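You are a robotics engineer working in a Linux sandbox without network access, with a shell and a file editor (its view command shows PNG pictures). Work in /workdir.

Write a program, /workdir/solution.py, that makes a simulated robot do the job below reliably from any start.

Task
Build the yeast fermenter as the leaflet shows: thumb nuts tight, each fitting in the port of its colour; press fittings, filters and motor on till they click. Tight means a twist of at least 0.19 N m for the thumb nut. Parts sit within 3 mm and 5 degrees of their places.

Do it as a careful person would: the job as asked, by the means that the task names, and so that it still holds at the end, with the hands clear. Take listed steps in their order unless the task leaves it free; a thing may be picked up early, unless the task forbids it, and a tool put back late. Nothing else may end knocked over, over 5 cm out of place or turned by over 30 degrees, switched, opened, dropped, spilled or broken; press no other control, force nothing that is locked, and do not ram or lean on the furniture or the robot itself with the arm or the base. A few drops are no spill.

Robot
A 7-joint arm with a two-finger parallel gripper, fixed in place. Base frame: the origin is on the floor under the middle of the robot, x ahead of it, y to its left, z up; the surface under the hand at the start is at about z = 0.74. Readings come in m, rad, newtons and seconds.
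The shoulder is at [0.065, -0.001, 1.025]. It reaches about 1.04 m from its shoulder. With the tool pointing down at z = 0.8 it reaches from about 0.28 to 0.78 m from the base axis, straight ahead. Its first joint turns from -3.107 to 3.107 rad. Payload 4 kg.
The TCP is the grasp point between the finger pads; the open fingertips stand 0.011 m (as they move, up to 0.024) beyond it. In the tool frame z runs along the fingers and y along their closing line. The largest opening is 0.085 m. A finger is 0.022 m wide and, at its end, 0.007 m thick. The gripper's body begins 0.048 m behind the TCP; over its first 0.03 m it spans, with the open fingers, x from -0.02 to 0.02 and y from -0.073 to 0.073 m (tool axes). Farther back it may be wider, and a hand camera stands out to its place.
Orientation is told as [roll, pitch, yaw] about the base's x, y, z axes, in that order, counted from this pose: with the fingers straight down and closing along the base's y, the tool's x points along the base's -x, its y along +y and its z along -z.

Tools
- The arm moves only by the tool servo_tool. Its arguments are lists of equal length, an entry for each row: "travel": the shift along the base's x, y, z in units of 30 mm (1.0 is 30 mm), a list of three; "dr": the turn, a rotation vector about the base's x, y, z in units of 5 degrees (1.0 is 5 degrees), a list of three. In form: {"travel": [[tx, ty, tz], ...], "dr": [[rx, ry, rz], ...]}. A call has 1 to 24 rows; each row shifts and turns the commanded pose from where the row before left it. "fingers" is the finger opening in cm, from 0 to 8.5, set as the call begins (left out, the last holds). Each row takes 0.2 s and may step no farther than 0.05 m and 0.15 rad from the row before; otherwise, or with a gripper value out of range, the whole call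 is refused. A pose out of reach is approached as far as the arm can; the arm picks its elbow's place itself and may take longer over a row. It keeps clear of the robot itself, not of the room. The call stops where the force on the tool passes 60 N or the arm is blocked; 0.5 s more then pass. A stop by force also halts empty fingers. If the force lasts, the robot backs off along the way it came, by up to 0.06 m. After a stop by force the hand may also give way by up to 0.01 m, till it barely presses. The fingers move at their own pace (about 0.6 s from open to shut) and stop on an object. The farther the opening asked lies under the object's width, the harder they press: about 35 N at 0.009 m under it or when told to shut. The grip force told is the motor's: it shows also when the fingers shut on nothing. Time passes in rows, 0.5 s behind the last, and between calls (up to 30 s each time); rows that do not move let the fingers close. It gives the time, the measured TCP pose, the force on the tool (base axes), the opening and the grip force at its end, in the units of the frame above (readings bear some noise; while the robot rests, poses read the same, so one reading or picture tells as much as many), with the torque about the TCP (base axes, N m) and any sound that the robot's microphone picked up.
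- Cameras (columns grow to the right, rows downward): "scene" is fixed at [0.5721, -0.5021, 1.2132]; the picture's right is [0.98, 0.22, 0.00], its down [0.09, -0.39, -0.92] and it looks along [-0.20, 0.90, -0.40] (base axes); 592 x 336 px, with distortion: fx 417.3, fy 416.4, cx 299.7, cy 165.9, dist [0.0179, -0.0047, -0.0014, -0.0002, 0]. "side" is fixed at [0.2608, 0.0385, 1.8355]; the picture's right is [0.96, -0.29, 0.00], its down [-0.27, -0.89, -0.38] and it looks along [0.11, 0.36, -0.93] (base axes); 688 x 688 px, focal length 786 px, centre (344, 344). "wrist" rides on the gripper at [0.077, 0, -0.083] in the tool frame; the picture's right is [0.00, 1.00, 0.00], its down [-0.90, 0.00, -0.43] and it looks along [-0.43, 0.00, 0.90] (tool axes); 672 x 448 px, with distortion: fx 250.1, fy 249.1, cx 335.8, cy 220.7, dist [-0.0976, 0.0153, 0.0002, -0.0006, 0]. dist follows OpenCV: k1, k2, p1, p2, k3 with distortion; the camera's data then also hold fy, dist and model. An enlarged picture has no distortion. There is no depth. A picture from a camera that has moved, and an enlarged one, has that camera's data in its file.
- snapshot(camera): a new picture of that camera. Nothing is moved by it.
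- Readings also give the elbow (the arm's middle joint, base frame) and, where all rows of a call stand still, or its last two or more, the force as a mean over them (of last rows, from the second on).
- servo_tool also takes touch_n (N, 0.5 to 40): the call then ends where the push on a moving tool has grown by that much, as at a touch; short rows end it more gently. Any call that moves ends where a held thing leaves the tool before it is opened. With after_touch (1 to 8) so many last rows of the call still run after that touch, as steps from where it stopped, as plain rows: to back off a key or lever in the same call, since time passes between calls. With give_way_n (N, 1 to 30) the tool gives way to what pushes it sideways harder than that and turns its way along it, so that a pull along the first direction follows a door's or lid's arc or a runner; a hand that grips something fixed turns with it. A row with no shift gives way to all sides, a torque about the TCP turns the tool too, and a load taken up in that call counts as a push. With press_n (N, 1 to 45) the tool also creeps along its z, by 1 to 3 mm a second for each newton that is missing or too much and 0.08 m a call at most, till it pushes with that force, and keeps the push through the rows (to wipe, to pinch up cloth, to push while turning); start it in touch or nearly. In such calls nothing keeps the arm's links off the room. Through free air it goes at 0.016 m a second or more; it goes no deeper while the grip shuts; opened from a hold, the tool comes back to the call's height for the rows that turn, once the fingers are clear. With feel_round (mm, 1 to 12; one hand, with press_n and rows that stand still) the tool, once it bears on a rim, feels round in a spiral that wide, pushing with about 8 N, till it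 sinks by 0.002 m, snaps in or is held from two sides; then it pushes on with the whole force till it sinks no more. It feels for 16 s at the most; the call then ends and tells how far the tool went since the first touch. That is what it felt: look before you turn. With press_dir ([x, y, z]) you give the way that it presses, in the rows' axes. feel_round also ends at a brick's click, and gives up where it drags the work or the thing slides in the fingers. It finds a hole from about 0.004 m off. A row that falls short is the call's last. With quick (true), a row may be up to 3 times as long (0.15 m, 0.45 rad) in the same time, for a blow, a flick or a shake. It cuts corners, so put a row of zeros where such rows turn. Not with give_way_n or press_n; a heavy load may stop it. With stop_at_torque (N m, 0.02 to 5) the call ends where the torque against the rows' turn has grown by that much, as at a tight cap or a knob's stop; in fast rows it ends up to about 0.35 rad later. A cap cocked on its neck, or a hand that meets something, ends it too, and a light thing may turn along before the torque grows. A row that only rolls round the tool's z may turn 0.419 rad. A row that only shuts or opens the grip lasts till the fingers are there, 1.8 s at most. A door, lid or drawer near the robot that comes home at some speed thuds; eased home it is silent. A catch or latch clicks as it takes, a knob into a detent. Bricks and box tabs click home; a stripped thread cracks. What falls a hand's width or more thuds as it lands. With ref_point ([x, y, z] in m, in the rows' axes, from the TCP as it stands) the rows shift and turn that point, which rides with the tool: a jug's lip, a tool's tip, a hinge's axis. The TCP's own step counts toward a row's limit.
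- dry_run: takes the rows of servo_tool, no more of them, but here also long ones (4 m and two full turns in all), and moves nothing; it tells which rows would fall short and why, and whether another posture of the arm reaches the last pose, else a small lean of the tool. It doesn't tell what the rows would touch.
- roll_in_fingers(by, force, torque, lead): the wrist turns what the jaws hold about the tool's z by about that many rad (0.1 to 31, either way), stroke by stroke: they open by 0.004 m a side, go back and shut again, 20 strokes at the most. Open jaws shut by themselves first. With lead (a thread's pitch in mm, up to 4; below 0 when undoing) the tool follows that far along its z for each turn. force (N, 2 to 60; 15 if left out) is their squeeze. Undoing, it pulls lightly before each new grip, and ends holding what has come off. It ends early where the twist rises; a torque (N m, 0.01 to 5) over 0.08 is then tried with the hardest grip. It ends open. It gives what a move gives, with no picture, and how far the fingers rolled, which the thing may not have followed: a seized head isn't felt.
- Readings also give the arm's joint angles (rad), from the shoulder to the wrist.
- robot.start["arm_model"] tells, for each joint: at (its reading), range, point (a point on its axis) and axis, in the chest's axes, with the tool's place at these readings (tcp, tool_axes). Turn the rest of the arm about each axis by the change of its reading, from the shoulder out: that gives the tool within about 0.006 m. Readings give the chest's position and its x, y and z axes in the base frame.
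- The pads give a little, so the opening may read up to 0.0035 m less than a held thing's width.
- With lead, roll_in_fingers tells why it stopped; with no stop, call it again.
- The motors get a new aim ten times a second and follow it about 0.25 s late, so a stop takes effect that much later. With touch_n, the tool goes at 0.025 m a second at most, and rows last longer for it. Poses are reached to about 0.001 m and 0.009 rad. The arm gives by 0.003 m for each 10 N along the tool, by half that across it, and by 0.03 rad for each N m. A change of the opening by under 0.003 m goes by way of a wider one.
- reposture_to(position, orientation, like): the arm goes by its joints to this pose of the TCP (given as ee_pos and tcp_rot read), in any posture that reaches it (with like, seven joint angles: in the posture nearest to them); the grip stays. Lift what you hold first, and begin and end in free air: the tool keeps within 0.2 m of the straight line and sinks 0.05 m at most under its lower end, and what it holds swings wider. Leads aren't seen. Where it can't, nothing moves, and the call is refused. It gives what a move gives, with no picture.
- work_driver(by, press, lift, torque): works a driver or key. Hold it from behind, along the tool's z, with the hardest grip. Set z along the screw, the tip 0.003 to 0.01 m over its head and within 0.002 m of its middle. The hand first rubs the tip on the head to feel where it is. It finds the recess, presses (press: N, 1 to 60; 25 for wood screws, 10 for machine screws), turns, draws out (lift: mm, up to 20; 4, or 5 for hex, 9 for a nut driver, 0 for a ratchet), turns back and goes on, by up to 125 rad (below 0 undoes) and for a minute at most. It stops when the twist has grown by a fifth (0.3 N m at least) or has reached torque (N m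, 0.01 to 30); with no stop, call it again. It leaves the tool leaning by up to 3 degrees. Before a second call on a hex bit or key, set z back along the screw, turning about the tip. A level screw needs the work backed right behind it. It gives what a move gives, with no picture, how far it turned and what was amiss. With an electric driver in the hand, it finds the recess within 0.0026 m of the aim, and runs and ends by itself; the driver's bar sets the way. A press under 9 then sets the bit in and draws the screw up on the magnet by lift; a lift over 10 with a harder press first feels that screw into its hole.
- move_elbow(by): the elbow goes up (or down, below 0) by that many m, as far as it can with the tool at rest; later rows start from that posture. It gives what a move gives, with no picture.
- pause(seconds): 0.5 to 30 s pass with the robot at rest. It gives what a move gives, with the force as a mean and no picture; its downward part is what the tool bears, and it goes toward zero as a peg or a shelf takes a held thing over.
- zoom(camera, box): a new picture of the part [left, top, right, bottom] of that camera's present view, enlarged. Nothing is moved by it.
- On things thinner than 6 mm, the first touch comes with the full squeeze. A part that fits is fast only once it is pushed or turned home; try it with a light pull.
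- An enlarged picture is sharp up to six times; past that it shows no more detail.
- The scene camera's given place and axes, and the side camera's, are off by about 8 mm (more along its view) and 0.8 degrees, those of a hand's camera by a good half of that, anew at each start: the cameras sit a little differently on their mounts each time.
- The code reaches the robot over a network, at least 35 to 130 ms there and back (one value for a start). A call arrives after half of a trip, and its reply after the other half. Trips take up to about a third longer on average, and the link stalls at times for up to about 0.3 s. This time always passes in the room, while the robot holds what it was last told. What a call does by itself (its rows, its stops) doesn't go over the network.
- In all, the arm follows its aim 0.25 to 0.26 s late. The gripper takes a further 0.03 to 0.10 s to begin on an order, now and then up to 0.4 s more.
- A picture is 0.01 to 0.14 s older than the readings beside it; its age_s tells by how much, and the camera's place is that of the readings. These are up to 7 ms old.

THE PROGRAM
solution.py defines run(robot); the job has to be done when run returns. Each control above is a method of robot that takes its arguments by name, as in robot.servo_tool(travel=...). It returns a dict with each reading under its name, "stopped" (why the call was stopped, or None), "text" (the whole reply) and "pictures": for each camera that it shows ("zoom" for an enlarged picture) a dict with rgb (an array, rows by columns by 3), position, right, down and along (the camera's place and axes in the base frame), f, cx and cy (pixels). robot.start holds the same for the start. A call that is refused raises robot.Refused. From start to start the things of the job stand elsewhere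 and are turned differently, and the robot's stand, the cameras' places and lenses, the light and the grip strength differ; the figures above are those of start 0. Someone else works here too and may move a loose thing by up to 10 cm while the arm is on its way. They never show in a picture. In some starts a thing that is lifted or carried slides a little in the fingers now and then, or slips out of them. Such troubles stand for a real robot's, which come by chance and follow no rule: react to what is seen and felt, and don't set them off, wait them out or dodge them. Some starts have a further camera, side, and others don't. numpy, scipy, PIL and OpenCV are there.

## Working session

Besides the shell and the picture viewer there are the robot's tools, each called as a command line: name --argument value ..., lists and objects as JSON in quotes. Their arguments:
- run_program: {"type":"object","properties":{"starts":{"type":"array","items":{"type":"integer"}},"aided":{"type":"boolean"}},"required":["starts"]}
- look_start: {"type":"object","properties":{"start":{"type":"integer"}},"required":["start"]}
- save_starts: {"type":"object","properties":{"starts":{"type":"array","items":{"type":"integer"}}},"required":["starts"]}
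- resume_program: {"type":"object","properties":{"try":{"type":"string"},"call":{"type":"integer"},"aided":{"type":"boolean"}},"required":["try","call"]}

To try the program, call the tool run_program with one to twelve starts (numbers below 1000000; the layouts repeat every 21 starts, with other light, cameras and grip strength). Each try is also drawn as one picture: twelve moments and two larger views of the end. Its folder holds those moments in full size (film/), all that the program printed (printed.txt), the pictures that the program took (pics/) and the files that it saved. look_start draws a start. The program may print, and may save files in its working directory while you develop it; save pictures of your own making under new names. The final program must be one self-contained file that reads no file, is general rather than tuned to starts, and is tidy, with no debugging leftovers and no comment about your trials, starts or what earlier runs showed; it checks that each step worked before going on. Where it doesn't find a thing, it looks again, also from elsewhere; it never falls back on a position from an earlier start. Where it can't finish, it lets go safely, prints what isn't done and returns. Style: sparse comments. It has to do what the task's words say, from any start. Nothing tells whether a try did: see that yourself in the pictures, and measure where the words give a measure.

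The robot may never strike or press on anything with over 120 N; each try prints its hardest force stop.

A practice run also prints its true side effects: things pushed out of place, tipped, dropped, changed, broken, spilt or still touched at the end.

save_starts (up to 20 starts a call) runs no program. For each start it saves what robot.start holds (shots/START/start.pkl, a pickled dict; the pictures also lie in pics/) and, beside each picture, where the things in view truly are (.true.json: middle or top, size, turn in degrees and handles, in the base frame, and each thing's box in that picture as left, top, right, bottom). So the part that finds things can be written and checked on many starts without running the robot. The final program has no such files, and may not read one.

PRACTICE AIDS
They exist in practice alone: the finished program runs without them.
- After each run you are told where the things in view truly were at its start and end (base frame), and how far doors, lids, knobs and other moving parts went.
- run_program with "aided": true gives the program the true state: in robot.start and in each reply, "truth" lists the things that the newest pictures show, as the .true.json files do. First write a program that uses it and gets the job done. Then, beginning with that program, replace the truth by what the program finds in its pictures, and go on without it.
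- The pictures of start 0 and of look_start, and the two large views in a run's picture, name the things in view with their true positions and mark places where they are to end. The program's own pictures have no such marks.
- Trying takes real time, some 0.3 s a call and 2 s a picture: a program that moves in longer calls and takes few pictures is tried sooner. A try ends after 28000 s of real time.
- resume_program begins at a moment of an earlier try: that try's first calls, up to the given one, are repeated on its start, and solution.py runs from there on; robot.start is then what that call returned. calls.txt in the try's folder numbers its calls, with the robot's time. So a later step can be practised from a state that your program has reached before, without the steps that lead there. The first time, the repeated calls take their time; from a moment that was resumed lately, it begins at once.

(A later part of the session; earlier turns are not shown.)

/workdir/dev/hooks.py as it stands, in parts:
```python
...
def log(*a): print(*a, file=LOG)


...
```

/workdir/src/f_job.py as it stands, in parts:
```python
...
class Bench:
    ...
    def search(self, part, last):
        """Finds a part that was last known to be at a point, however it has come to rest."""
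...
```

View /workdir/runs/024_start123/film.png

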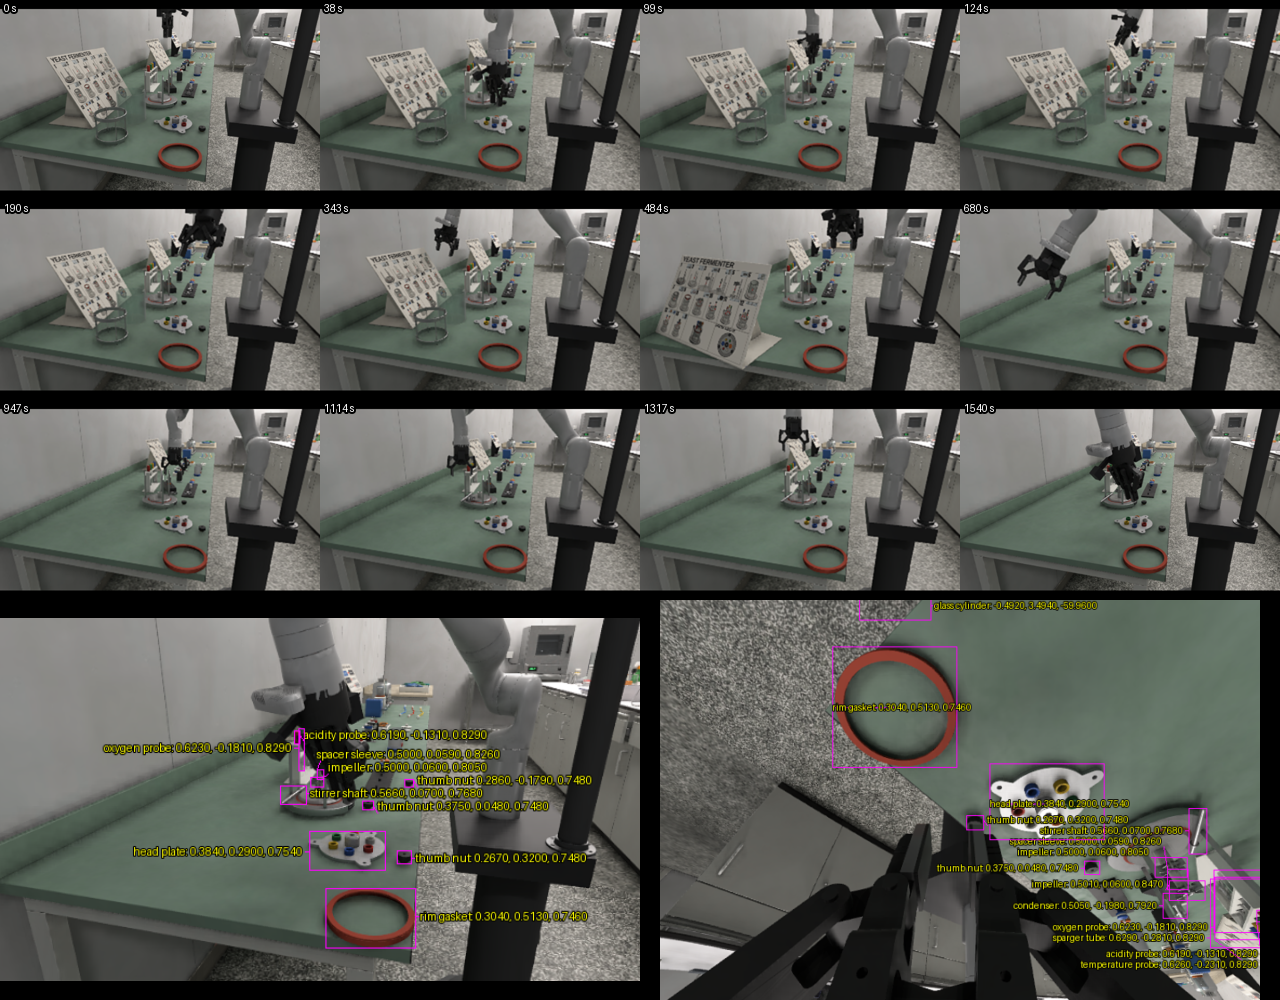

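```bash
cd /workdir && sed -n '/^DROP shaft/,/== 371/p' runs/024_start123/log.txt | grep -E "DROP|inspect|identify" | cut -c1-170 | head -90 | grep -v identify; sed -n '/#154 /,/#172/p' runs/024_start123/log.txt | cut -c1-250; ls runs/024_start123/*p_*.jpg runs/024_start123/nope*
```

```text
DROP shaft 18/23 [499.3   31.46  69.5 ] to base 28
 inspect shaft @95 [500.  60.] False merit=0.70/0.00 [466.94 -11.23 787.8 ] lean=102 az=72 err=[-11.17  20.41 -63.21] ttilt=0
 inspect shaft @101 [498.  32.] False merit=0.72/0.00 [371.58  63.98 740.86] lean=82 az=-30 err=[-69.68  -0.54 -86.18] ttilt=0
 inspect shaft @132 [720.  -2.] False merit=1.18/0.00 [682.18 124.15 732.84] lean=84 az=-89 err=[184.1   25.99 -97.49] ttilt=0
 inspect shaft @142 [750.  14.] False merit=1.04/0.00 [702.98  -1.25 783.29] lean=30 az=2 err=[237.48 -31.25   4.88] ttilt=0
 inspect shaft @152 [776. -23.] True merit=1.11/0.00 [686.24  -1.88 756.79] lean=30 az=2 err=[221.01 -31.97 -21.77] ttilt=0
 inspect shaft @250 [563. 485.] False merit=0.98/0.00 [601.64 591.17 719.48] lean=88 az=-112 err=[  77.73  497.48 -115.14] ttilt=0
 inspect shaft @256 [560. 475.] False merit=0.85/0.00 [507.64 555.86 741.89] lean=90 az=-36 err=[ 63.49 485.51 -95.56] ttilt=0
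 inspect shaft @262 [563. 484.] False merit=0.89/0.00 [629.8  468.63 741.13] lean=90 az=144 err=[ 75.97 476.99 -95.89] ttilt=0
  #154 t=348/677 servo24 {'fingers': 1.9} p=[691.4, -36.9, 985.7] F=[0.0, 0.3, -0.5] T=[0.02, 0.04, 0.02] w=18.7/0 j3,7=0.1,-1.8  
  #155 t=350/679 servo9 {'fingers': 1.9} p=[719.9, -39.3, 921.6] F=[0.28, 0.02, -0.18] T=[-0.01, 0.01, 0.03] w=18.7/0 j3,7=0.1,-2.0  
  fit@156 measure SHAFT 0.70 at=[693.91   4.25 756.79] d=[7.66 6.13 0.  ] r=[0. 0. 0.] err=[228.68 -25.84 -21.77] ttilt=0
   merit 1.28
 choose shaft None
 choose shaft PINCH roll=1.5 tilt=32 room=1.2 reach=117
  #157 t=363/705 servo2  p=[719.9, -39.3, 925.7] F=[0.0, 1.3, -0.3] T=[-0.02, 0.02, 0.01] w=18.7/0 j3,7=0.1,-2.0  
  #158 t=369/710 servo24 {'fingers': 2.3} p=[686.6, -49.1, 926.2] F=[0.0, -0.9, -0.9] T=[-0.03, 0.01, 0.01] w=22.7/0 j3,7=-0.7,1.0  
  #159 t=371/712 servo7 {'fingers': 2.3} p=[686.0, -50.8, 864.4] F=[0.1, 0.17, -0.35] T=[0.0, 0.02, 0.0] w=22.7/0 j3,7=-0.7,1.1  
  #160 t=373/713 move_0 {'by': 0.3} p=[686.0, -50.6, 864.5] F=[0.2, -0.7, 0.6] T=[0.04, 0.02, 0.0] w=22.7/0 j3,7=-0.3,1.4  ['out of reach, approached as far as the arm can: row 1']
  #161 t=374/714 servo4  p=[686.3, -50.5, 863.5] F=[0.14, 0.24, -0.08] T=[0.01, 0.02, -0.02] w=22.7/0 j3,7=-0.3,1.4  
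  #162 t=379/718 servo13 {'touch_n': 8} p=[701.7, -9.4, 797.8] F=[-0.4, -0.5, 1.7] T=[0.02, 0.04, 0.02] w=22.7/0 j3,7=-0.3,1.4  
  #163 t=380/719 servo1 {'fingers': 0.0} p=[701.9, -8.9, 802.1] F=[-1.48, -0.31, 3.93] T=[0.33, 0.24, 0.45] w=10.3/41 j3,7=-0.3,1.4  
  #164 t=381/720 servo1  p=[699.9, -9.0, 811.8] F=[-0.8, 1.2, -2.0] T=[0.04, 0.21, 0.58] w=10.6/41 j3,7=-0.3,1.4  
 pick shaft slant=50 tilt=32
 choose roll=-2.3 tilt=50 room=2.6 reach=160
TROUBLE the shaft cannot be set in its place with this grip
  #165 t=382/721 servo2  p=[700.4, -9.1, 851.0] F=[-1.1, -0.3, -2.0] T=[-0.08, 0.17, 0.51] w=8.7/40 j3,7=-0.3,1.3  
 choose None
 choose roll=-1.9 tilt=19 room=30.0 reach=155
  #166 t=388/730 servo24  p=[477.1, 358.3, 892.3] F=[-1.0, 0.6, -0.9] T=[0.33, -0.07, 0.26] w=9.3/41 j3,7=0.7,-0.9  
  #167 t=389/733 servo11  p=[472.2, 371.9, 882.8] F=[-4.3, -0.5, -0.7] T=[0.25, 0.06, 0.27] w=8.4/41 j3,7=0.7,-1.0 stopped in row 4: the force on the tool passed its limit at 92 N (the readings are from af ['stops so far: 1, the hardest at 92 N']
TROUBLE the arm stopped on its way: stopped in row 4: the force on the tool passed its limit at 92 N (the readings are from after the stop); the commanded pose is now the measured one
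 choose roll=-2.3 tilt=50 room=2.6 reach=160
TROUBLE the shaft cannot be set in its place with this grip
  #168 t=390/734 servo2  p=[472.2, 371.9, 923.4] F=[-5.7, -0.6, -1.9] T=[0.04, 0.09, 0.24] w=7.7/41 j3,7=0.8,-1.0  ['stops so far: 1, the hardest at 92 N']
 choose None
 choose roll=-1.9 tilt=19 room=30.0 reach=155
  #169 t=393/738 servo14  p=[469.9, 376.2, 877.5] F=[-5.7, -1.1, 3.1] T=[0.3, -0.07, 0.05] w=7.0/41 j3,7=0.7,-1.0 stopped in row 6: the force on the tool passed its limit at 70 N (the readings are from af ['stops so far: 2, the hardest at 92 N']
TROUBLE the arm stopped on its way: stopped in row 6: the force on the tool passed its limit at 70 N (the readings are from after the stop); the commanded pose is now the measured one
 choose roll=-2.3 tilt=50 room=2.6 reach=160
TROUBLE the shaft cannot be set in its place with this grip
  #170 t=394/740 servo2  p=[467.3, 375.5, 913.3] F=[-7.0, -1.2, -2.1] T=[0.13, 0.2, 0.16] w=6.7/40 j3,7=0.7,-1.0  ['stops so far: 2, the hardest at 92 N']
 choose None
 choose roll=-1.9 tilt=19 room=30.0 reach=155
  #171 t=396/745 servo13  p=[466.7, 390.3, 845.8] F=[0.4, 1.1, 0.3] T=[0.16, -0.07, 0.12] w=5.9/39 j3,7=0.6,-1.0 stopped in row 7: the force on the tool passed its limit at 60 N (the readings are from af ['stops so far: 3, the hardest at 92 N']
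TROUBLE the arm stopped on its way: stopped in row 7: the force on the tool passed its limit at 60 N (the readings are from after the stop); the commanded pose is now the measured one
 choose roll=-2.3 tilt=50 room=2.6 reach=160
TROUBLE the shaft cannot be set in its place with this grip
  #172 t=398/747 servo2  p=[464.5, 389.3, 885.8] F=[-7.1, 0.7, -2.7] T=[0.19, 0.17, 0.15] w=5.5/40 j3,7=0.7,-1.0  ['stops so far: 3, the hardest at 92 N']
runs/024_start123/insp_152.jpg
runs/024_start123/insp_418.jpg
runs/024_start123/insp_501.jpg
runs/024_start123/insp_595.jpg
runs/024_start123/nope_095.jpg
runs/024_start123/nope_101.jpg
runs/024_start123/nope_132.jpg
runs/024_start123/nope_142.jpg
runs/024_start123/nope_250.jpg
runs/024_start123/nope_256.jpg
runs/024_start123/nope_262.jpg
runs/024_start123/nope_268.jpg
runs/024_start123/nope_277.jpg
runs/024_start123/nope_287.jpg
runs/024_start123/nope_295.jpg
runs/024_start123/nope_301.jpg
runs/024_start123/nope_307.jpg
runs/024_start123/nope_314.jpg
runs/024_start123/nope_320.jpg
runs/024_start123/nope_326.jpg
runs/024_start123/nope_363.jpg
runs/024_start123/nope_484.jpg
runs/024_start123/nope_494.jpg
runs/024_start123/nope_589.jpg
```

```bash
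cd /workdir/runs/024_start123 && python3 - <<'E'
import cv2,numpy as np
ims=[cv2.imread(f) for f in ('nope_095.jpg','nope_101.jpg','insp_152.jpg')]
cv2.imwrite('/tmp/v.png',cv2.resize(np.vstack(ims),None,fx=0.8,fy=0.8))
E
```

```text
(no output)
```

View /tmp/v.png

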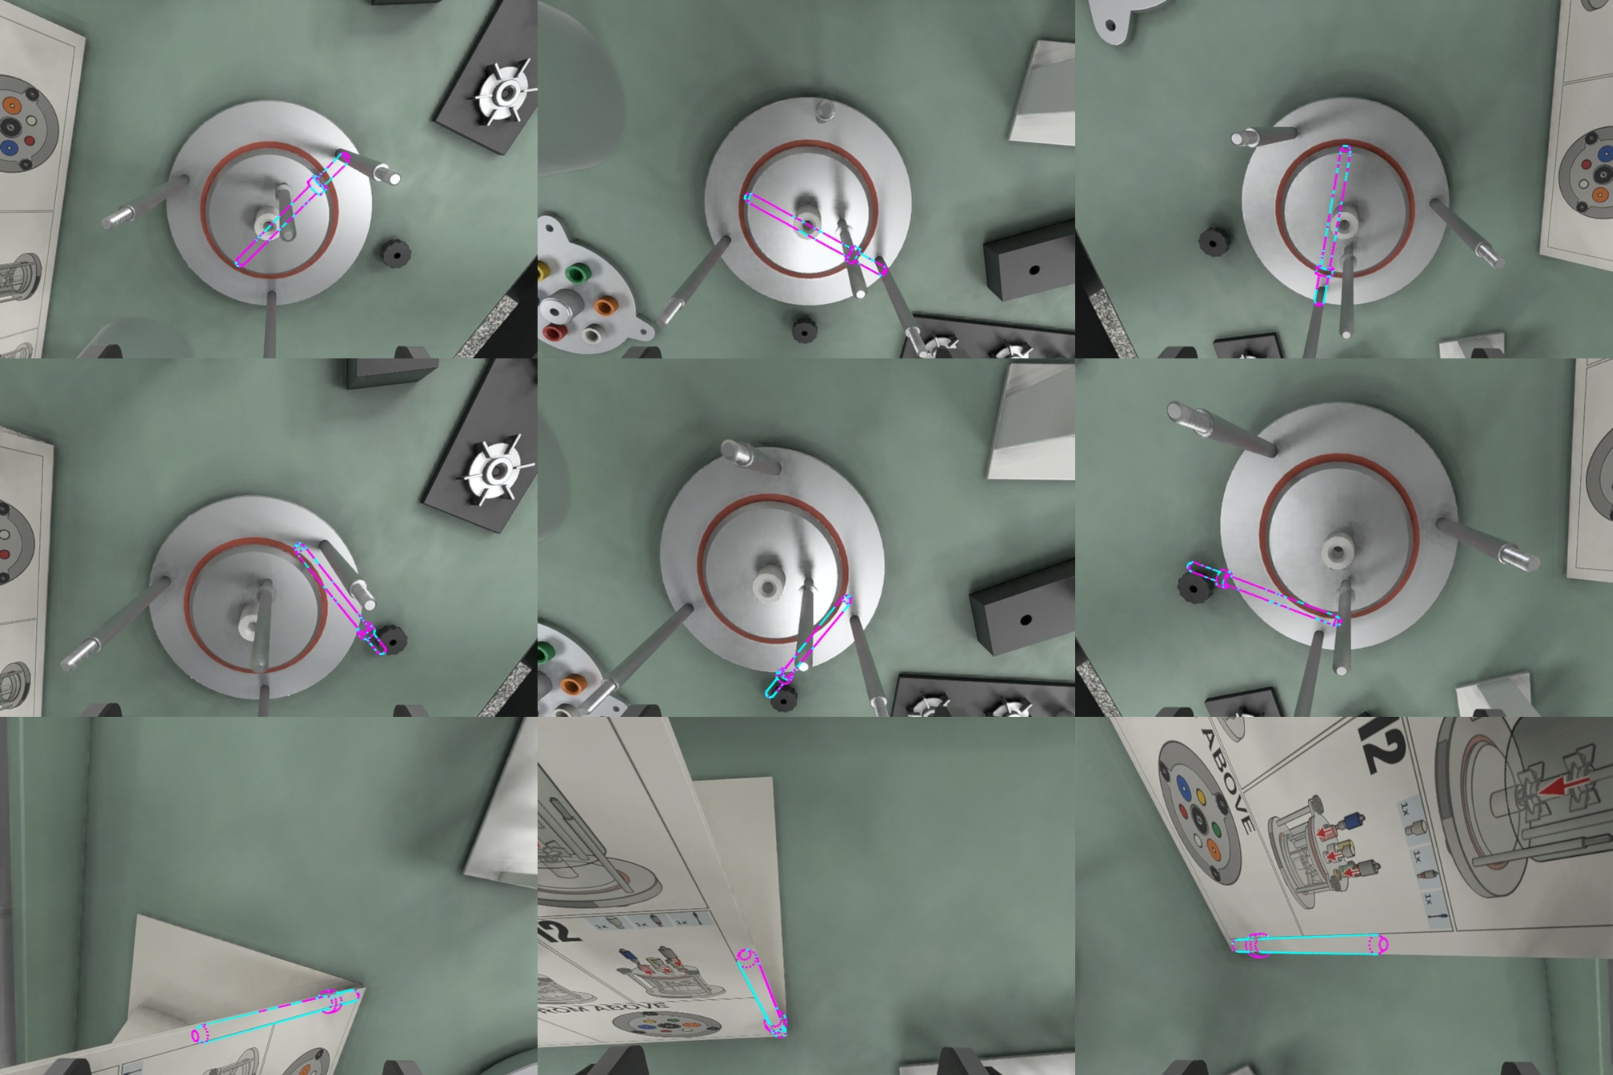

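```bash
cd /workdir && grep -E "examine shaft|find shaft" runs/024_start121/log.txt | head -24 | cut -c1-120; grep -h -B3 "find shaft (True" runs/02[34]_start*/log.txt | grep "examine shaft" | awk '{printf "%s ", $3}'; echo; python3 - <<'E'
import re,glob,numpy as np,collections
D=collections.defaultdict(list)
for f in glob.glob('/workdir/runs/02[34]_start*/log.txt'):
    if '024_start123' in f or '024_start115' in f: continue
    L=open(f).read().split('\n')
    for a,b in zip(L,L[1:]):
        if b.startswith(' pick '):
            F=eval(re.search(r'F=(\[.*?\])',a)[1]); T=eval(re.search(r'T=(\[.*?\])',a)[1])
            D[re.sub(r' \d$','',b[6:].split(' slant')[0])].append((np.linalg.norm(F),np.linalg.norm(T)))
for k,v in D.items(): v=np.array(v); print(k,len(v),'F med/max %.1f %.1f  T med/max %.2f %.2f'%(np.median(v[:,0]),v[:,0].max(),np.median(v[:,1]),v[:,1].max()),end=' | ')
E
for s in 112 115 117; do echo; echo "--- $s"; grep -E "^== |DROP|inspect|FAILED|left the" runs/024_start$s/log.txt | grep -v "^  #" | cut -c1-150 | awk '/^==/{h=$0;next} {if(h){print h;h=""} print}' | head -28; done
```

```text
 examine shaft 0.12 [843.51 -46.14 744.  ]
 examine shaft 0.80 [411.01 706.36 744.  ]
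 examine shaft 0.53 [618.51 552.61 744.  ]
 examine shaft 0.55 [809.76 297.61 744.  ]
 examine shaft 0.43 [531.01 663.86 744.  ]
 examine shaft 0.38 [472.26 687.61 744.  ]
 find shaft (False, None)
 examine shaft 0.48 [492.26 -21.14 744.  ]
 examine shaft 0.57 [686.01 327.61 744.  ]
 examine shaft 0.47 [616.01 -11.14 744.  ]
 examine shaft 0.70 [584.76 726.36 744.  ]
 examine shaft 0.87 [ 42.26 373.86 744.  ]
 examine shaft 0.59 [591.01 532.61 744.  ]
 find shaft (True, (array([ 41.52, 374.09, 744.  ]), 0))
 examine shaft 0.63 [412.26 706.36 744.  ]
 examine shaft 0.16 [843.51 -47.39 744.  ]
 examine shaft 0.56 [618.51 552.61 744.  ]
 examine shaft 0.39 [809.76 297.61 744.  ]
 examine shaft 0.00 [472.26 687.61 744.  ]
 examine shaft 0.00 [596.01 655.11 744.  ]
 examine shaft 0.48 [492.26 -21.14 744.  ]
 examine shaft 0.92 [ 44.76 372.61 744.  ]
 examine shaft 0.60 [581.01 545.11 744.  ]
 examine shaft 0.38 [852.26 -74.89 744.  ]
0.90 1.57 0.58 1.56 0.81 1.50 1.60 1.55 1.55 1.60 1.53 1.60 1.58 0.64 1.59 1.51 1.52 1.52 0.43 1.50 1.45 1.56 1.63 1.59 1.56 1.59 0.70 0.87 0.59 0.54 1.54 1.52 
shaft 22 F med/max 0.9 1.7  T med/max 0.04 0.06 | lower impeller 23 F med/max 0.8 1.5  T med/max 0.04 0.08 | spacer 26 F med/max 0.9 1.5  T med/max 0.03 0.07 | upper impeller 23 F med/max 0.9 1.7  T med/max 0.04 0.06 | glass 23 F med/max 3.7 4.7  T med/max 0.22 0.26 | cage 25 F med/max 1.6 2.5  T med/max 0.06 0.09 | gasket 26 F med/max 0.8 1.7  T med/max 0.03 0.06 | head plate 24 F med/max 3.5 4.6  T med/max 0.04 0.06 | nut 69 F med/max 0.8 1.9  T med/max 0.03 0.08 | yellow probe 24 F med/max 1.1 2.3  T med/max 0.04 0.06 | green probe 22 F med/max 1.2 2.7  T med/max 0.04 0.08 | red probe 19 F med/max 1.1 2.1  T med/max 0.04 0.06 | plug 19 F med/max 0.7 1.8  T med/max 0.03 0.06 | condenser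 21 F med/max 1.1 2.3  T med/max 0.04 0.08 | sparger 19 F med/max 0.9 2.4  T med/max 0.03 0.10 | orange filter 17 F med/max 0.9 1.6  T med/max 0.03 0.06 | blue filter 23 F med/max 0.8 1.5  T med/max 0.04 0.09 | motor 23 F med/max 2.5 3.9  T med/max 0.03 0.11 | 
--- 112
WILL DROP {'motor', 'green probe'}
== 59 lower impeller
TROUBLE the arm stopped on its way: stopped in row 17: the held thing left the tool; the commanded pose is now the measured one
 inspect lower impeller @100 [ 230. -434.] False merit=0.65/0.00 [ 258.06 -422.96  779.04] lean=91 az=55 err=[ 3.04 38.79 18.9 ] ttilt=131
 inspect lower impeller @106 [ 232. -431.] False merit=0.69/0.00 [ 261.51 -424.84  779.73] lean=92 az=55 err=[ 6.52 36.89 19.52] ttilt=131
 inspect lower impeller @112 [ 236. -428.] False merit=0.59/0.00 [ 260.95 -419.67  751.34] lean=93 az=-158 err=[-4.51 33.66 -9.  ] ttilt=131
 inspect lower impeller @120 [ 325. -382.] False merit=0.91/0.00 [ 273.9  -427.59  756.75] lean=92 az=49 err=[19.47 33.7  -3.47] ttilt=131
 inspect lower impeller @128 [ 287. -447.] False merit=0.54/0.00 [ 260.6  -446.54  738.57] lean=17 az=28 err=[  3.42  10.41 -14.74] ttilt=131
 inspect lower impeller @135 [ 278. -462.] False merit=0.71/0.00 [ 273.98 -428.86  756.87] lean=83 az=36 err=[20.58 31.24 -2.24] ttilt=131
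 inspect lower impeller @144 [  11. -499.] False merit=0.53/0.00 [  -8.57 -503.9   744.09] lean=96 az=143 err=[-106.12  -92.7   -11.6 ] ttilt=0
 inspect lower impeller @150 [  14. -498.] False merit=0.43/0.00 [  -1.01 -494.11  748.71] lean=96 az=141 err=[-98.42 -82.73  -7.01] ttilt=0
 inspect lower impeller @159 [ 243. -407.] False merit=0.63/0.00 [ 276.93 -410.84  757.79] lean=98 az=-123 err=[14.11 39.37 -3.16] ttilt=131
 inspect lower impeller @199 [ 242. -543.] False merit=1.09/0.00 [ 249.34 -546.23  759.68] lean=92 az=79 err=[ -8.32 -83.37  -0.51] ttilt=131
 inspect lower impeller @209 [ 205. -677.] False merit=0.82/0.00 [ 215.33 -673.78  734.61] lean=83 az=169 err=[ -50.49 -216.43  -24.56] ttilt=131
 inspect lower impeller @220 [ 325. -382.] False merit=0.73/0.00 [ 295.02 -419.46  756.36] lean=79 az=-140 err=[30.79 32.09 -2.25] ttilt=131
 inspect lower impeller @228 [  79. -480.] False merit=0.61/0.00 [  73.9  -467.4   737.71] lean=114 az=-40 err=[-13.18 -64.48 -20.13] ttilt=0
 inspect lower impeller @235 [ 275. -656.] False merit=0.59/0.00 [ 271.66 -628.96  757.42] lean=78 az=-11 err=[  19.37 -174.28   -1.09] ttilt=131
FAILED lower impeller
== 316 cage
 inspect cage @358 [ 576. -127.] True merit=1.48/0.00 [ 575.76 -127.57  740.  ] lean=0 az=0 err=[-0.24  0.43  0.  ] ttilt=0
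== 468 green probe
DROP green probe 4/16 [ 269.08 -571.21  168.  ] to base 198
 inspect green probe @512 [ 356. -650.] True merit=1.41/0.00 [ 348.84 -582.69  745.93] lean=88 az=-84 err=[-0.34  0.7   0.05] ttilt=88
== 646 motor
DROP motor 15/35 [ 230.99 -487.56   98.8 ] to base 142
 inspect motor @698 [ 232. -488.] True merit=1.67/0.00 [ 231.42 -488.35  740.  ] lean=0 az=-0 

--- 115
WILL DROP {'upper impeller', 'lower impeller', 'nut 2', 'shaft', 'nut 1'}
== 47 shaft
DROP shaft 10/24 [438.67 378.13 151.2 ] to base 106
 inspect shaft @102 [508. 390.] True merit=1.15/0.00 [445.35 384.26 755.67] lean=95 az=6 err=[1.25 3.9  3.65] ttilt=92
 inspect shaft @157 [473. 380.] True merit=1.13/0.00 [443.82 382.93 751.9 ] lean=93 az=7 err=[-0.24  3.57  1.82] ttilt=92
 inspect shaft @237 [286. 361.] True merit=1.39/0.00 [323.47 302.63 747.86] lean=91 az=122 err=[2.98 3.02 0.15] ttilt=92
 inspect shaft @336 [682. -56.] True merit=1.13/0.00 [746.49 -57.22 748.1 ] lean=92 az=179 err=[ 0.04  3.19 -0.01] ttilt=92
== 375 lower impeller
DROP lower impeller 2/22 [377.62 233.18  33.1 ] to base 234
 inspect lower impeller @429 [377. 234.] True merit=1.48/0.00 [376.86 234.03 747.97] lean=0 az=0 err=[-0.14  0.03 -0.03] ttilt=0
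== 459 upper impeller
DROP upper impeller 19/24 [386.57 436.93 175.4 ] to base 31
 inspect upper impeller @506 [461. 395.] False merit=0.52/0.00 [433.22 420.94 754.95] lean=94 az=143 err=[ 29.65  25.16 -28.52] ttilt=90
 inspect upper impeller @516 [449. 395.] False merit=0.62/0.00 [427.84 415.15 756.18] lean=92 az=139 err=[ 24.53  19.71 -27.04] ttilt=90
 inspect upper impeller @522 [382. 467.] False merit=0.81/0.00 [370.69 420.87 754.03] lean=80 az=-104 err=[-28.99  14.18 -27.79] ttilt=90
 inspect upper impeller @528 [341. 793.] False merit=0.97/0.00 [348.31 796.87 742.76] lean=106 az=-132 err=[-38.18 324.87 -70.18] ttilt=0
 inspect upper impeller @538 [504. 128.] False merit=0.44/0.00 [517.86 102.93 745.72] lean=88 az=46 err=[ 124.71 -292.03  -37.01] ttilt=90
 inspect upper impeller @544 [435. 198.] False merit=0.56/0.00 [450.59 171.06 746.22] lean=94 az=48 err=[  57.31 -223.78  -37.24] ttilt=90
 inspect upper impeller @550 [440. 193.] False merit=0.64/0.00 [452.35 168.21 739.14] lean=108 az=44 err=[  59.14 -227.15  -45.99] ttilt=90
 inspect upper impeller @559 [387. 436.] False merit=0.56/0.00 [386.89 468.05 780.55] lean=20 az=-68 err=[  5.77  -1.14 -23.86] ttilt=0
 inspect upper impeller @598 [346. 239.] False merit=0.40/0.00 [354.68 224.08 735.71] lean=109 az=136 err=[ -48.04 -171.3   -49.62] ttilt=90
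 inspect upper impeller @608 [678. 411.] False merit=1.01/0.00 [675.57 383.   734.81] lean=85 az=51 err=[281.91 -11.55 -47.57] ttilt=90
 inspect upper impeller @614 [382. 467.] False merit=0.85/0.00 [340.64 447.98 757.93] lean=80 az=-155 err=[-47.62 -21.89 -51.83] ttilt=0
 inspect upper impeller @621 [414. 139.] False merit=0.75/0.00 [443.8  112.11 736.23] lean=76 az=-135 err=[  41.   -292.69  -45.04] ttilt=90
 inspect upper impeller @628 [691. 453.] False merit=0.22/0.00 [667.47 424.31 743.92] lean=95 az=-128 err=[265.13  18.85 -39.74] ttilt=90
FAILED upper impeller
== 646 glass
 inspect glass @686 [257. 727.] True merit=2.04/0.00 [256.65 727.17 740.  ] lean=0 az=-0 err=[-0.35  0.17  0.  ] ttilt=0

--- 117
WILL DROP {'nut 3', 'shaft', 'cage', 'nut 1'}
== 48 shaft
DROP shaft 5/21 [477.26   5.27 107.1 ] to base 107
 inspect shaft @105 [ 508. -112.] False merit=0.98/0.00 [494.96 -37.5  747.24] lean=90 az=-85 err=[ 26.86 -81.74 -44.25] ttilt=43
 inspect shaft @111 [ 508. -112.] False merit=0.92/0.00 [494.27 -31.42 747.02] lean=91 az=-85 err=[ 26.14 -75.66 -45.03] ttilt=43
 inspect shaft @117 [ 508. -112.] False merit=0.94/0.00 [ 506.99 -174.7   745.95] lean=89 az=95 err=[ 27.09 -84.47 -44.23] ttilt=43
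 inspect shaft @123 [500. 110.] False merit=0.75/0.00 [466.61  38.83 789.69] lean=102 az=74 err=[ 11.14 125.09 -15.83] ttilt=43
 inspect shaft @130 [435. -50.] False merit=0.83/0.00 [502.46 -62.58 751.46] lean=92 az=170 err=[-37.93 -27.5  -41.36] ttilt=43
 inspect shaft @136 [420. -83.] False merit=0.69/0.00 [ 401.79 -192.06  750.  ] lean=95 az=81 err=[ -61.77 -102.64  -46.97] ttilt=43
 inspect shaft @142 [541.  33.] False merit=0.66/0.00 [484.54  42.96 711.51] lean=90 az=-85 err=[ 15.97  -1.32 -79.01] ttilt=43
 inspect shaft @148 [478.   6.] True merit=1.30/0.00 [ 467.97 -128.61  774.9 ] lean=89 az=87 err=[ -2.82 -38.2  -14.72] ttilt=43
 inspect shaft @211 [ 508. -112.] False merit=0.97/0.00 [495.61 -44.09 748.06] lean=91 az=-85 err=[ 27.41 -88.32 -44.57] ttilt=43
 inspect shaft @221 [929. 152.] False merit=0.72/0.00 [986.28 111.96 746.39] lean=100 az=82 err=[521.98 200.78 -56.01] ttilt=43
 inspect shaft @228 [862. 166.] False merit=0.63/0.00 [808.37 113.54 747.87] lean=90 az=80 err=[346.13 203.01 -42.66] ttilt=43
 inspect shaft @279 [ 501. -104.] False merit=0.94/0.00 [495.28 -42.8  747.17] lean=92 az=-85 err=[ 26.98 -87.04 -45.67] ttilt=43
 inspect shaft @285 [ 501. -102.] False merit=0.90/0.00 [ 506.87 -178.71  743.12] lean=88 az=95 err=[ 27.35 -88.49 -45.25] ttilt=43
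 inspect shaft @291 [ 508. -113.] False merit=0.94/0.00 [ 506.4  -168.95  746.26] lean=89 az=95 err=[ 26.58 -78.71 -43.57] ttilt=43
 inspect shaft @297 [764. 125.] False merit=0.83/0.00 [713.44 131.26 710.95] lean=89 az=88 err=[242.12 221.71 -79.22] ttilt=43
 inspect shaft @303 [782. 131.] False merit=0.70/0.00 [833.29 199.5  752.49] lean=88 az=-151 err=[300.48 189.45 -36.25] ttilt=43
 inspect shaft @309 [783. 132.] False merit=0.71/0.00 [833.47 198.52 758.22] lean=92 az=-151 err=[300.29 189.09 -34.65] ttilt=43
 inspect shaft @318 [722. 195.] False merit=1.03/0.00 [724.28 275.79 745.64] lean=90 az=-92 err=[247.52 231.35 -45.56] ttilt=43
 inspect shaft @326 [789. 157.] False merit=0.71/0.00 [836.83 181.27 764.04] lean=106 az=-162 err=[301.17 183.99 -45.49] ttilt=43
 inspect shaft @335 [815. 130.] False merit=0.60/0.00 [715.55 148.11 722.79] lean=99 az=40 err=[292.67 213.87 -78.92] ttilt=43
 inspect shaft @346 [919. 163.] False merit=0.80/0.00 [956.11 167.93 768.91] lean=101 az=-82 err=[491.27 125.27 -34.78] ttilt=43
 inspect shaft @355 [791. 158.] False merit=0.78/0.00 [743.22 134.13 755.83] lean=91 az=92 err=[266.74 224.57 -36.3 ] ttilt=43
 inspect shaft @363 [727. 341.] False merit=0.83/0.00 [739.5  266.53 770.26] lean=92 az=91 err=[264.48 356.97 -23.28] ttilt=43
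 inspect shaft @374 [919. 162.] False merit=0.98/0.00 [936.19 165.56 796.61] lean=88 az=-91 err=[460.8  121.1    7.46] ttilt=43
 inspect shaft @383 [1006.   56.] False merit=0.78/0.00 [959.92 -65.53 765.74] lean=88 az=90 err=[485.44  24.93 -23.02] ttilt=43
```

```bash
cd /workdir; wc src/*.py; ls dev; cat src/e_search.py
```

```text
  112   329  2809 src/a_geo.py
  134   988  7202 src/b_models.py
  252  1566 12345 src/c_vision.py
  279  1666 13701 src/d_arm.py
  174  1089  8972 src/e_search.py
  816  5220 44879 src/f_job.py
 1767 10858 89908 total
L.sh
M0.pkl
M11.pkl
ba0.py
bias.py
build.py
data.py
drops.py
ed.py
exp1.py
exp10.py
exp11.py
exp12.py
exp13.py
exp2.py
exp3.py
exp4.py
exp5.py
exp6.py
exp7.py
exp8.py
exp9.py
exp_base.py
hooks.py
ins.py
m1.png
m2.png
m3.png
meas.py
meas2.py
meas3.py
mont.py
mount0.npy
refit.py
showlog.py
slides.py
slips.py
src_backup2
src_backup3
src_backup4
src_backup5
story.py
t1.py
t10.py
t2.py
t3.py
t4.py
t5.py
t6.py
t7.py
t8.py
t9.py
tab.py
tries.py
vis0.py
widths.py
# ---------------------------------------------------------------- finding things

HUES = dict(red=(3, 11), orange=(24, 10), yellow=(47, 12), green=(132, 26), blue=(218, 22))
BENCH_COLOUR = np.float32([86, 104, 88])


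def ramp(value, low, high):
    return np.clip((value - low) / (high - low), 0, 1)


def greenness(rgb):
    return 1 - (rgb[..., 0] + rgb[..., 2]) / (2 * rgb[..., 1] + 1)


def white_balance(views):
    """Gains that bring the bench to its usual colour."""
    pixels = np.concatenate([view.rgb[::8, ::8].reshape(-1, 3) for view in views]).astype(np.float32)
    bench = pixels[(greenness(pixels) > 0.08) & (pixels[:, 1] > 45)]
    return BENCH_COLOUR / np.median(bench, 0) if len(bench) > 100 else np.ones(3, np.float32)


def likeness(rgb, colour):
    """From 0 to 1, how well balanced pixels match a named colour."""
    hue, saturation, value = cv2.split(cv2.cvtColor(rgb, cv2.COLOR_RGB2HSV))
    if colour == "black":
        return ramp(value, 90, 70) * ramp(value * saturation, 26, 16)
    if colour == "bench":
        return ramp(greenness(rgb), 0.09, 0.13) * ramp(greenness(rgb), 0.34, 0.28) * ramp(value, 45, 60)
    if colour in ("white", "steel"):
        bright = ramp(value, 65, 95) if colour == "white" else ramp(value, 40, 60)
        return bright * ramp(saturation, 0.28, 0.2) * ramp(greenness(rgb), 0.09, 0.06)
    middle, spread = HUES[colour]
    off = 180 - abs(abs(hue - middle) - 180)
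    return ramp(off, spread + 4, spread - 2) * ramp(saturation, 0.27, 0.38) * ramp(value, 30, 45)


def colour_matches(views, points, colour, gains, hiding=()):
    """The mean likeness at each point, over the views that show it, and which points any view shows."""
    shown = np.array([view.shows(points, hiding) for view in views])
    matches = [likeness(sample(smoothed(view), view.project(points)[None]) * gains, colour)[0] for view in views]
    return (shown * matches).sum(0) / np.maximum(shown.sum(0), 1), shown.any(0)


def matched(image, kernel):
    return fftconvolve(image, kernel, "same")


class Look(NamedTuple):
    """What marks a standing thing from above: rims (radius, height), and a face (colour, inner, outer, height)."""
    rims: tuple
    face: tuple = ()


class Map:
    """Pictures laid flat on level planes over a square of the bench."""
    CELL, BLOCK = 1.25, 8

    def __init__(self, views, middle, reach, gains):
        self.views, self.gains = views, gains
        blocks = int(np.ceil(reach / self.CELL / self.BLOCK))
        steps = (np.arange(2 * blocks) - blocks + 0.5) * self.BLOCK * self.CELL
        self.points = np.stack(np.broadcast_arrays(middle[0] + steps, middle[1] + steps[:, None], 0.0), -1)
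        self.corner = self.points[0, 0] - np.array([1, 1, 0]) * (self.BLOCK - 1) / 2 * self.CELL
        self.size = 2 * blocks * self.BLOCK

    def layer(self, z, feature, depth):
        """The mean of a feature of the pictures, as they show the plane at this height."""
        total, count = np.zeros((depth, self.size, self.size), np.float32), np.full((self.size, self.size), 0.25, np.float32)
        points = self.points + z * UP
        for view in self.views:
            shown = view.shows(points).astype(np.uint8)
            x, y, w, h = cv2.boundingRect(shown)
            if min(w, h) < 2:
                continue
            pixels = cv2.resize(view.project(points[y:y + h, x:x + w]).astype(np.float32), (w * self.BLOCK, h * self.BLOCK))
            weight = cv2.resize(np.pad(np.float32(shown[y:y + h, x:x + w]), 1), None, fx=self.BLOCK, fy=self.BLOCK)
            weight = ramp(weight[self.BLOCK:-self.BLOCK, self.BLOCK:-self.BLOCK], 0.7, 1.0)
            flat = cv2.GaussianBlur(cv2.transform(np.float32(sample(view.rgb, pixels)), np.diag(self.gains)), (0, 0), 0.8)
            area = np.s_[..., y * self.BLOCK:(y + h) * self.BLOCK, x * self.BLOCK:(x + w) * self.BLOCK]
            total[area] += weight * np.array(cv2.split(feature(flat)))
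            count[area] += weight
        return total / count

    def colour(self, z, colour):
        return self.layer(z, lambda flat: likeness(flat, colour), 1)[0]

    def point(self, cell, z):
        return self.corner + [cell[0] * self.CELL, cell[1] * self.CELL, z]

    def around(self, radius):
        steps = np.arange(-int(radius / self.CELL), int(radius / self.CELL) + 1, dtype=np.float32) * self.CELL
        return np.hypot(steps, steps[:, None]), np.arctan2(steps[:, None], steps)

    @lru_cache(maxsize=2)
    def scores(self, look, z, blur):
        score = 0.0
        for height in {height for _, height in look.rims}:
            directions = self.layer(z + height, lambda flat: edge_directions(flat, 2.0), 2)
            radii = [radius for radius, level in look.rims if level == height]
            out, angle = self.around(max(radii) + 3 * blur)
            bands = [np.exp(-0.5 * ((out - radius) / blur) ** 2) for radius in radii]
            band = sum(band / band.sum() for band in bands) / len(look.rims)
            score += matched(directions[0], band * np.cos(2 * angle)) + matched(directions[1], band * np.sin(2 * angle))
        if look.face:
            colour, inner, outer, height = look.face
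            out = self.around(outer)[0]
            face = np.float32((out >= inner) & (out <= outer))
            score *= matched(self.colour(z + height, colour), face / face.sum())
        return score

    @cached_property
    def bare(self):
        return np.uint8(cv2.blur(self.colour(BENCH, "bench"), (5, 5)) > 0.6)

    @cached_property
    def bench(self):
        cells = cv2.findNonZero(cv2.morphologyEx(self.bare, cv2.MORPH_OPEN, np.ones((15, 15), np.uint8)))
        return np.ones_like(self.bare) if cells is None else cv2.fillConvexPoly(0 * self.bare, cv2.convexHull(cells), 1)

    def peaks(self, score, least, apart, count, z=BENCH):
        score, found = np.float32(score * self.bench), []
        while len(found) < count and score.max() > least:
            cell = cv2.minMaxLoc(score)[3]
            found.append(self.point(cell, z))
            cv2.circle(score, cell, int(apart / self.CELL), -1, -1)
        return found

    def candidates(self, look, z, taken, blur):
        """The likeliest places for a thing standing at this height, away from the taken (point, radius) spots."""
        score = self.scores(look, z, blur) * self.bench
        for point, radius in taken:
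            cv2.circle(score, np.round((point - self.corner)[:2] / self.CELL).astype(int), int(radius / self.CELL), -1, -1)
        return self.peaks(score, max(0.06, 0.45 * score.max()), max(8, look.rims[0][0] / 2), 6, z)

    def changes(self, earlier):
        """Where something lies that an earlier map of the same square does not show."""
        now, then = (cv2.merge(list(chart.layer(BENCH + 8, lambda flat: flat, 3))) for chart in (self, earlier))
        near = np.ones((3, 3), np.uint8)
        change = (np.maximum(now - cv2.dilate(then, near), cv2.erode(then, near) - now) / (now + then + 20)).max(-1)
        return ramp(change, 0.04, 0.1) * (1 - likeness(now, "bench")) * (np.minimum(now, then).max(-1) > 5) * self.bench

    def newcomers(self, earlier, model):
        """The places where a change could be this model."""
        disc = np.exp(-(self.around(0.7 * model.size)[0] / (0.5 * model.size)) ** 4)
        area = matched(self.changes(earlier), disc) * self.CELL ** 2
        return self.peaks(area, 4 * model.size, 0.35 * model.size + 12, 40)

    @cached_property
    def room(self):
        return cv2.distanceTransform(self.bare, cv2.DIST_L2, 5) * self.CELL

    def room_round(self, points):
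        return sample(self.room, (points - self.corner)[None, :, :2] / self.CELL).min()

    def clearings(self, radius):
        """Places well within reach where the bench is bare that far round."""
        out = np.linalg.norm((self.points - SHOULDER)[..., :2], axis=-1)
        return self.peaks(self.room * (abs(cv2.resize(out, self.room.shape) - 480) < 160), radius, 50, 18)

    def card(self, base):
        """Obstacles for the leaflet, which leans back from the front edge of the largest pale patch behind the base."""
        pale = cv2.blur(self.colour(BENCH, "white"), (17, 17)) > 0.5
        patches = cv2.findContours(pale.astype(np.uint8), cv2.RETR_EXTERNAL, cv2.CHAIN_APPROX_SIMPLE)[0]
        middles = [base.inv()(self.point(patch[:, 0].mean(0), BENCH)) for patch in patches]
        patches = [patch for patch, (x, y, _) in zip(patches, middles) if y > 140 and x < 0.4 * y]
        if not patches:
            return []
        hull = cv2.approxPolyDP(cv2.convexHull(max(patches, key=cv2.contourArea)), 8, True)[:, 0]
        corners = np.array([self.point(cell, 0.0) for cell in hull])
        a, b = max(zip(corners, np.roll(corners, -1, 0)), key=lambda edge: (edge[1] - edge[0]) @ base.R[:, 0])
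        back = np.cross(UP, unit(b - a))
        return [prism(a + d * back, b + d * back, BENCH + min(2.1 * (d + 10), 290), 10) for d in range(8, 170, 18)]
```

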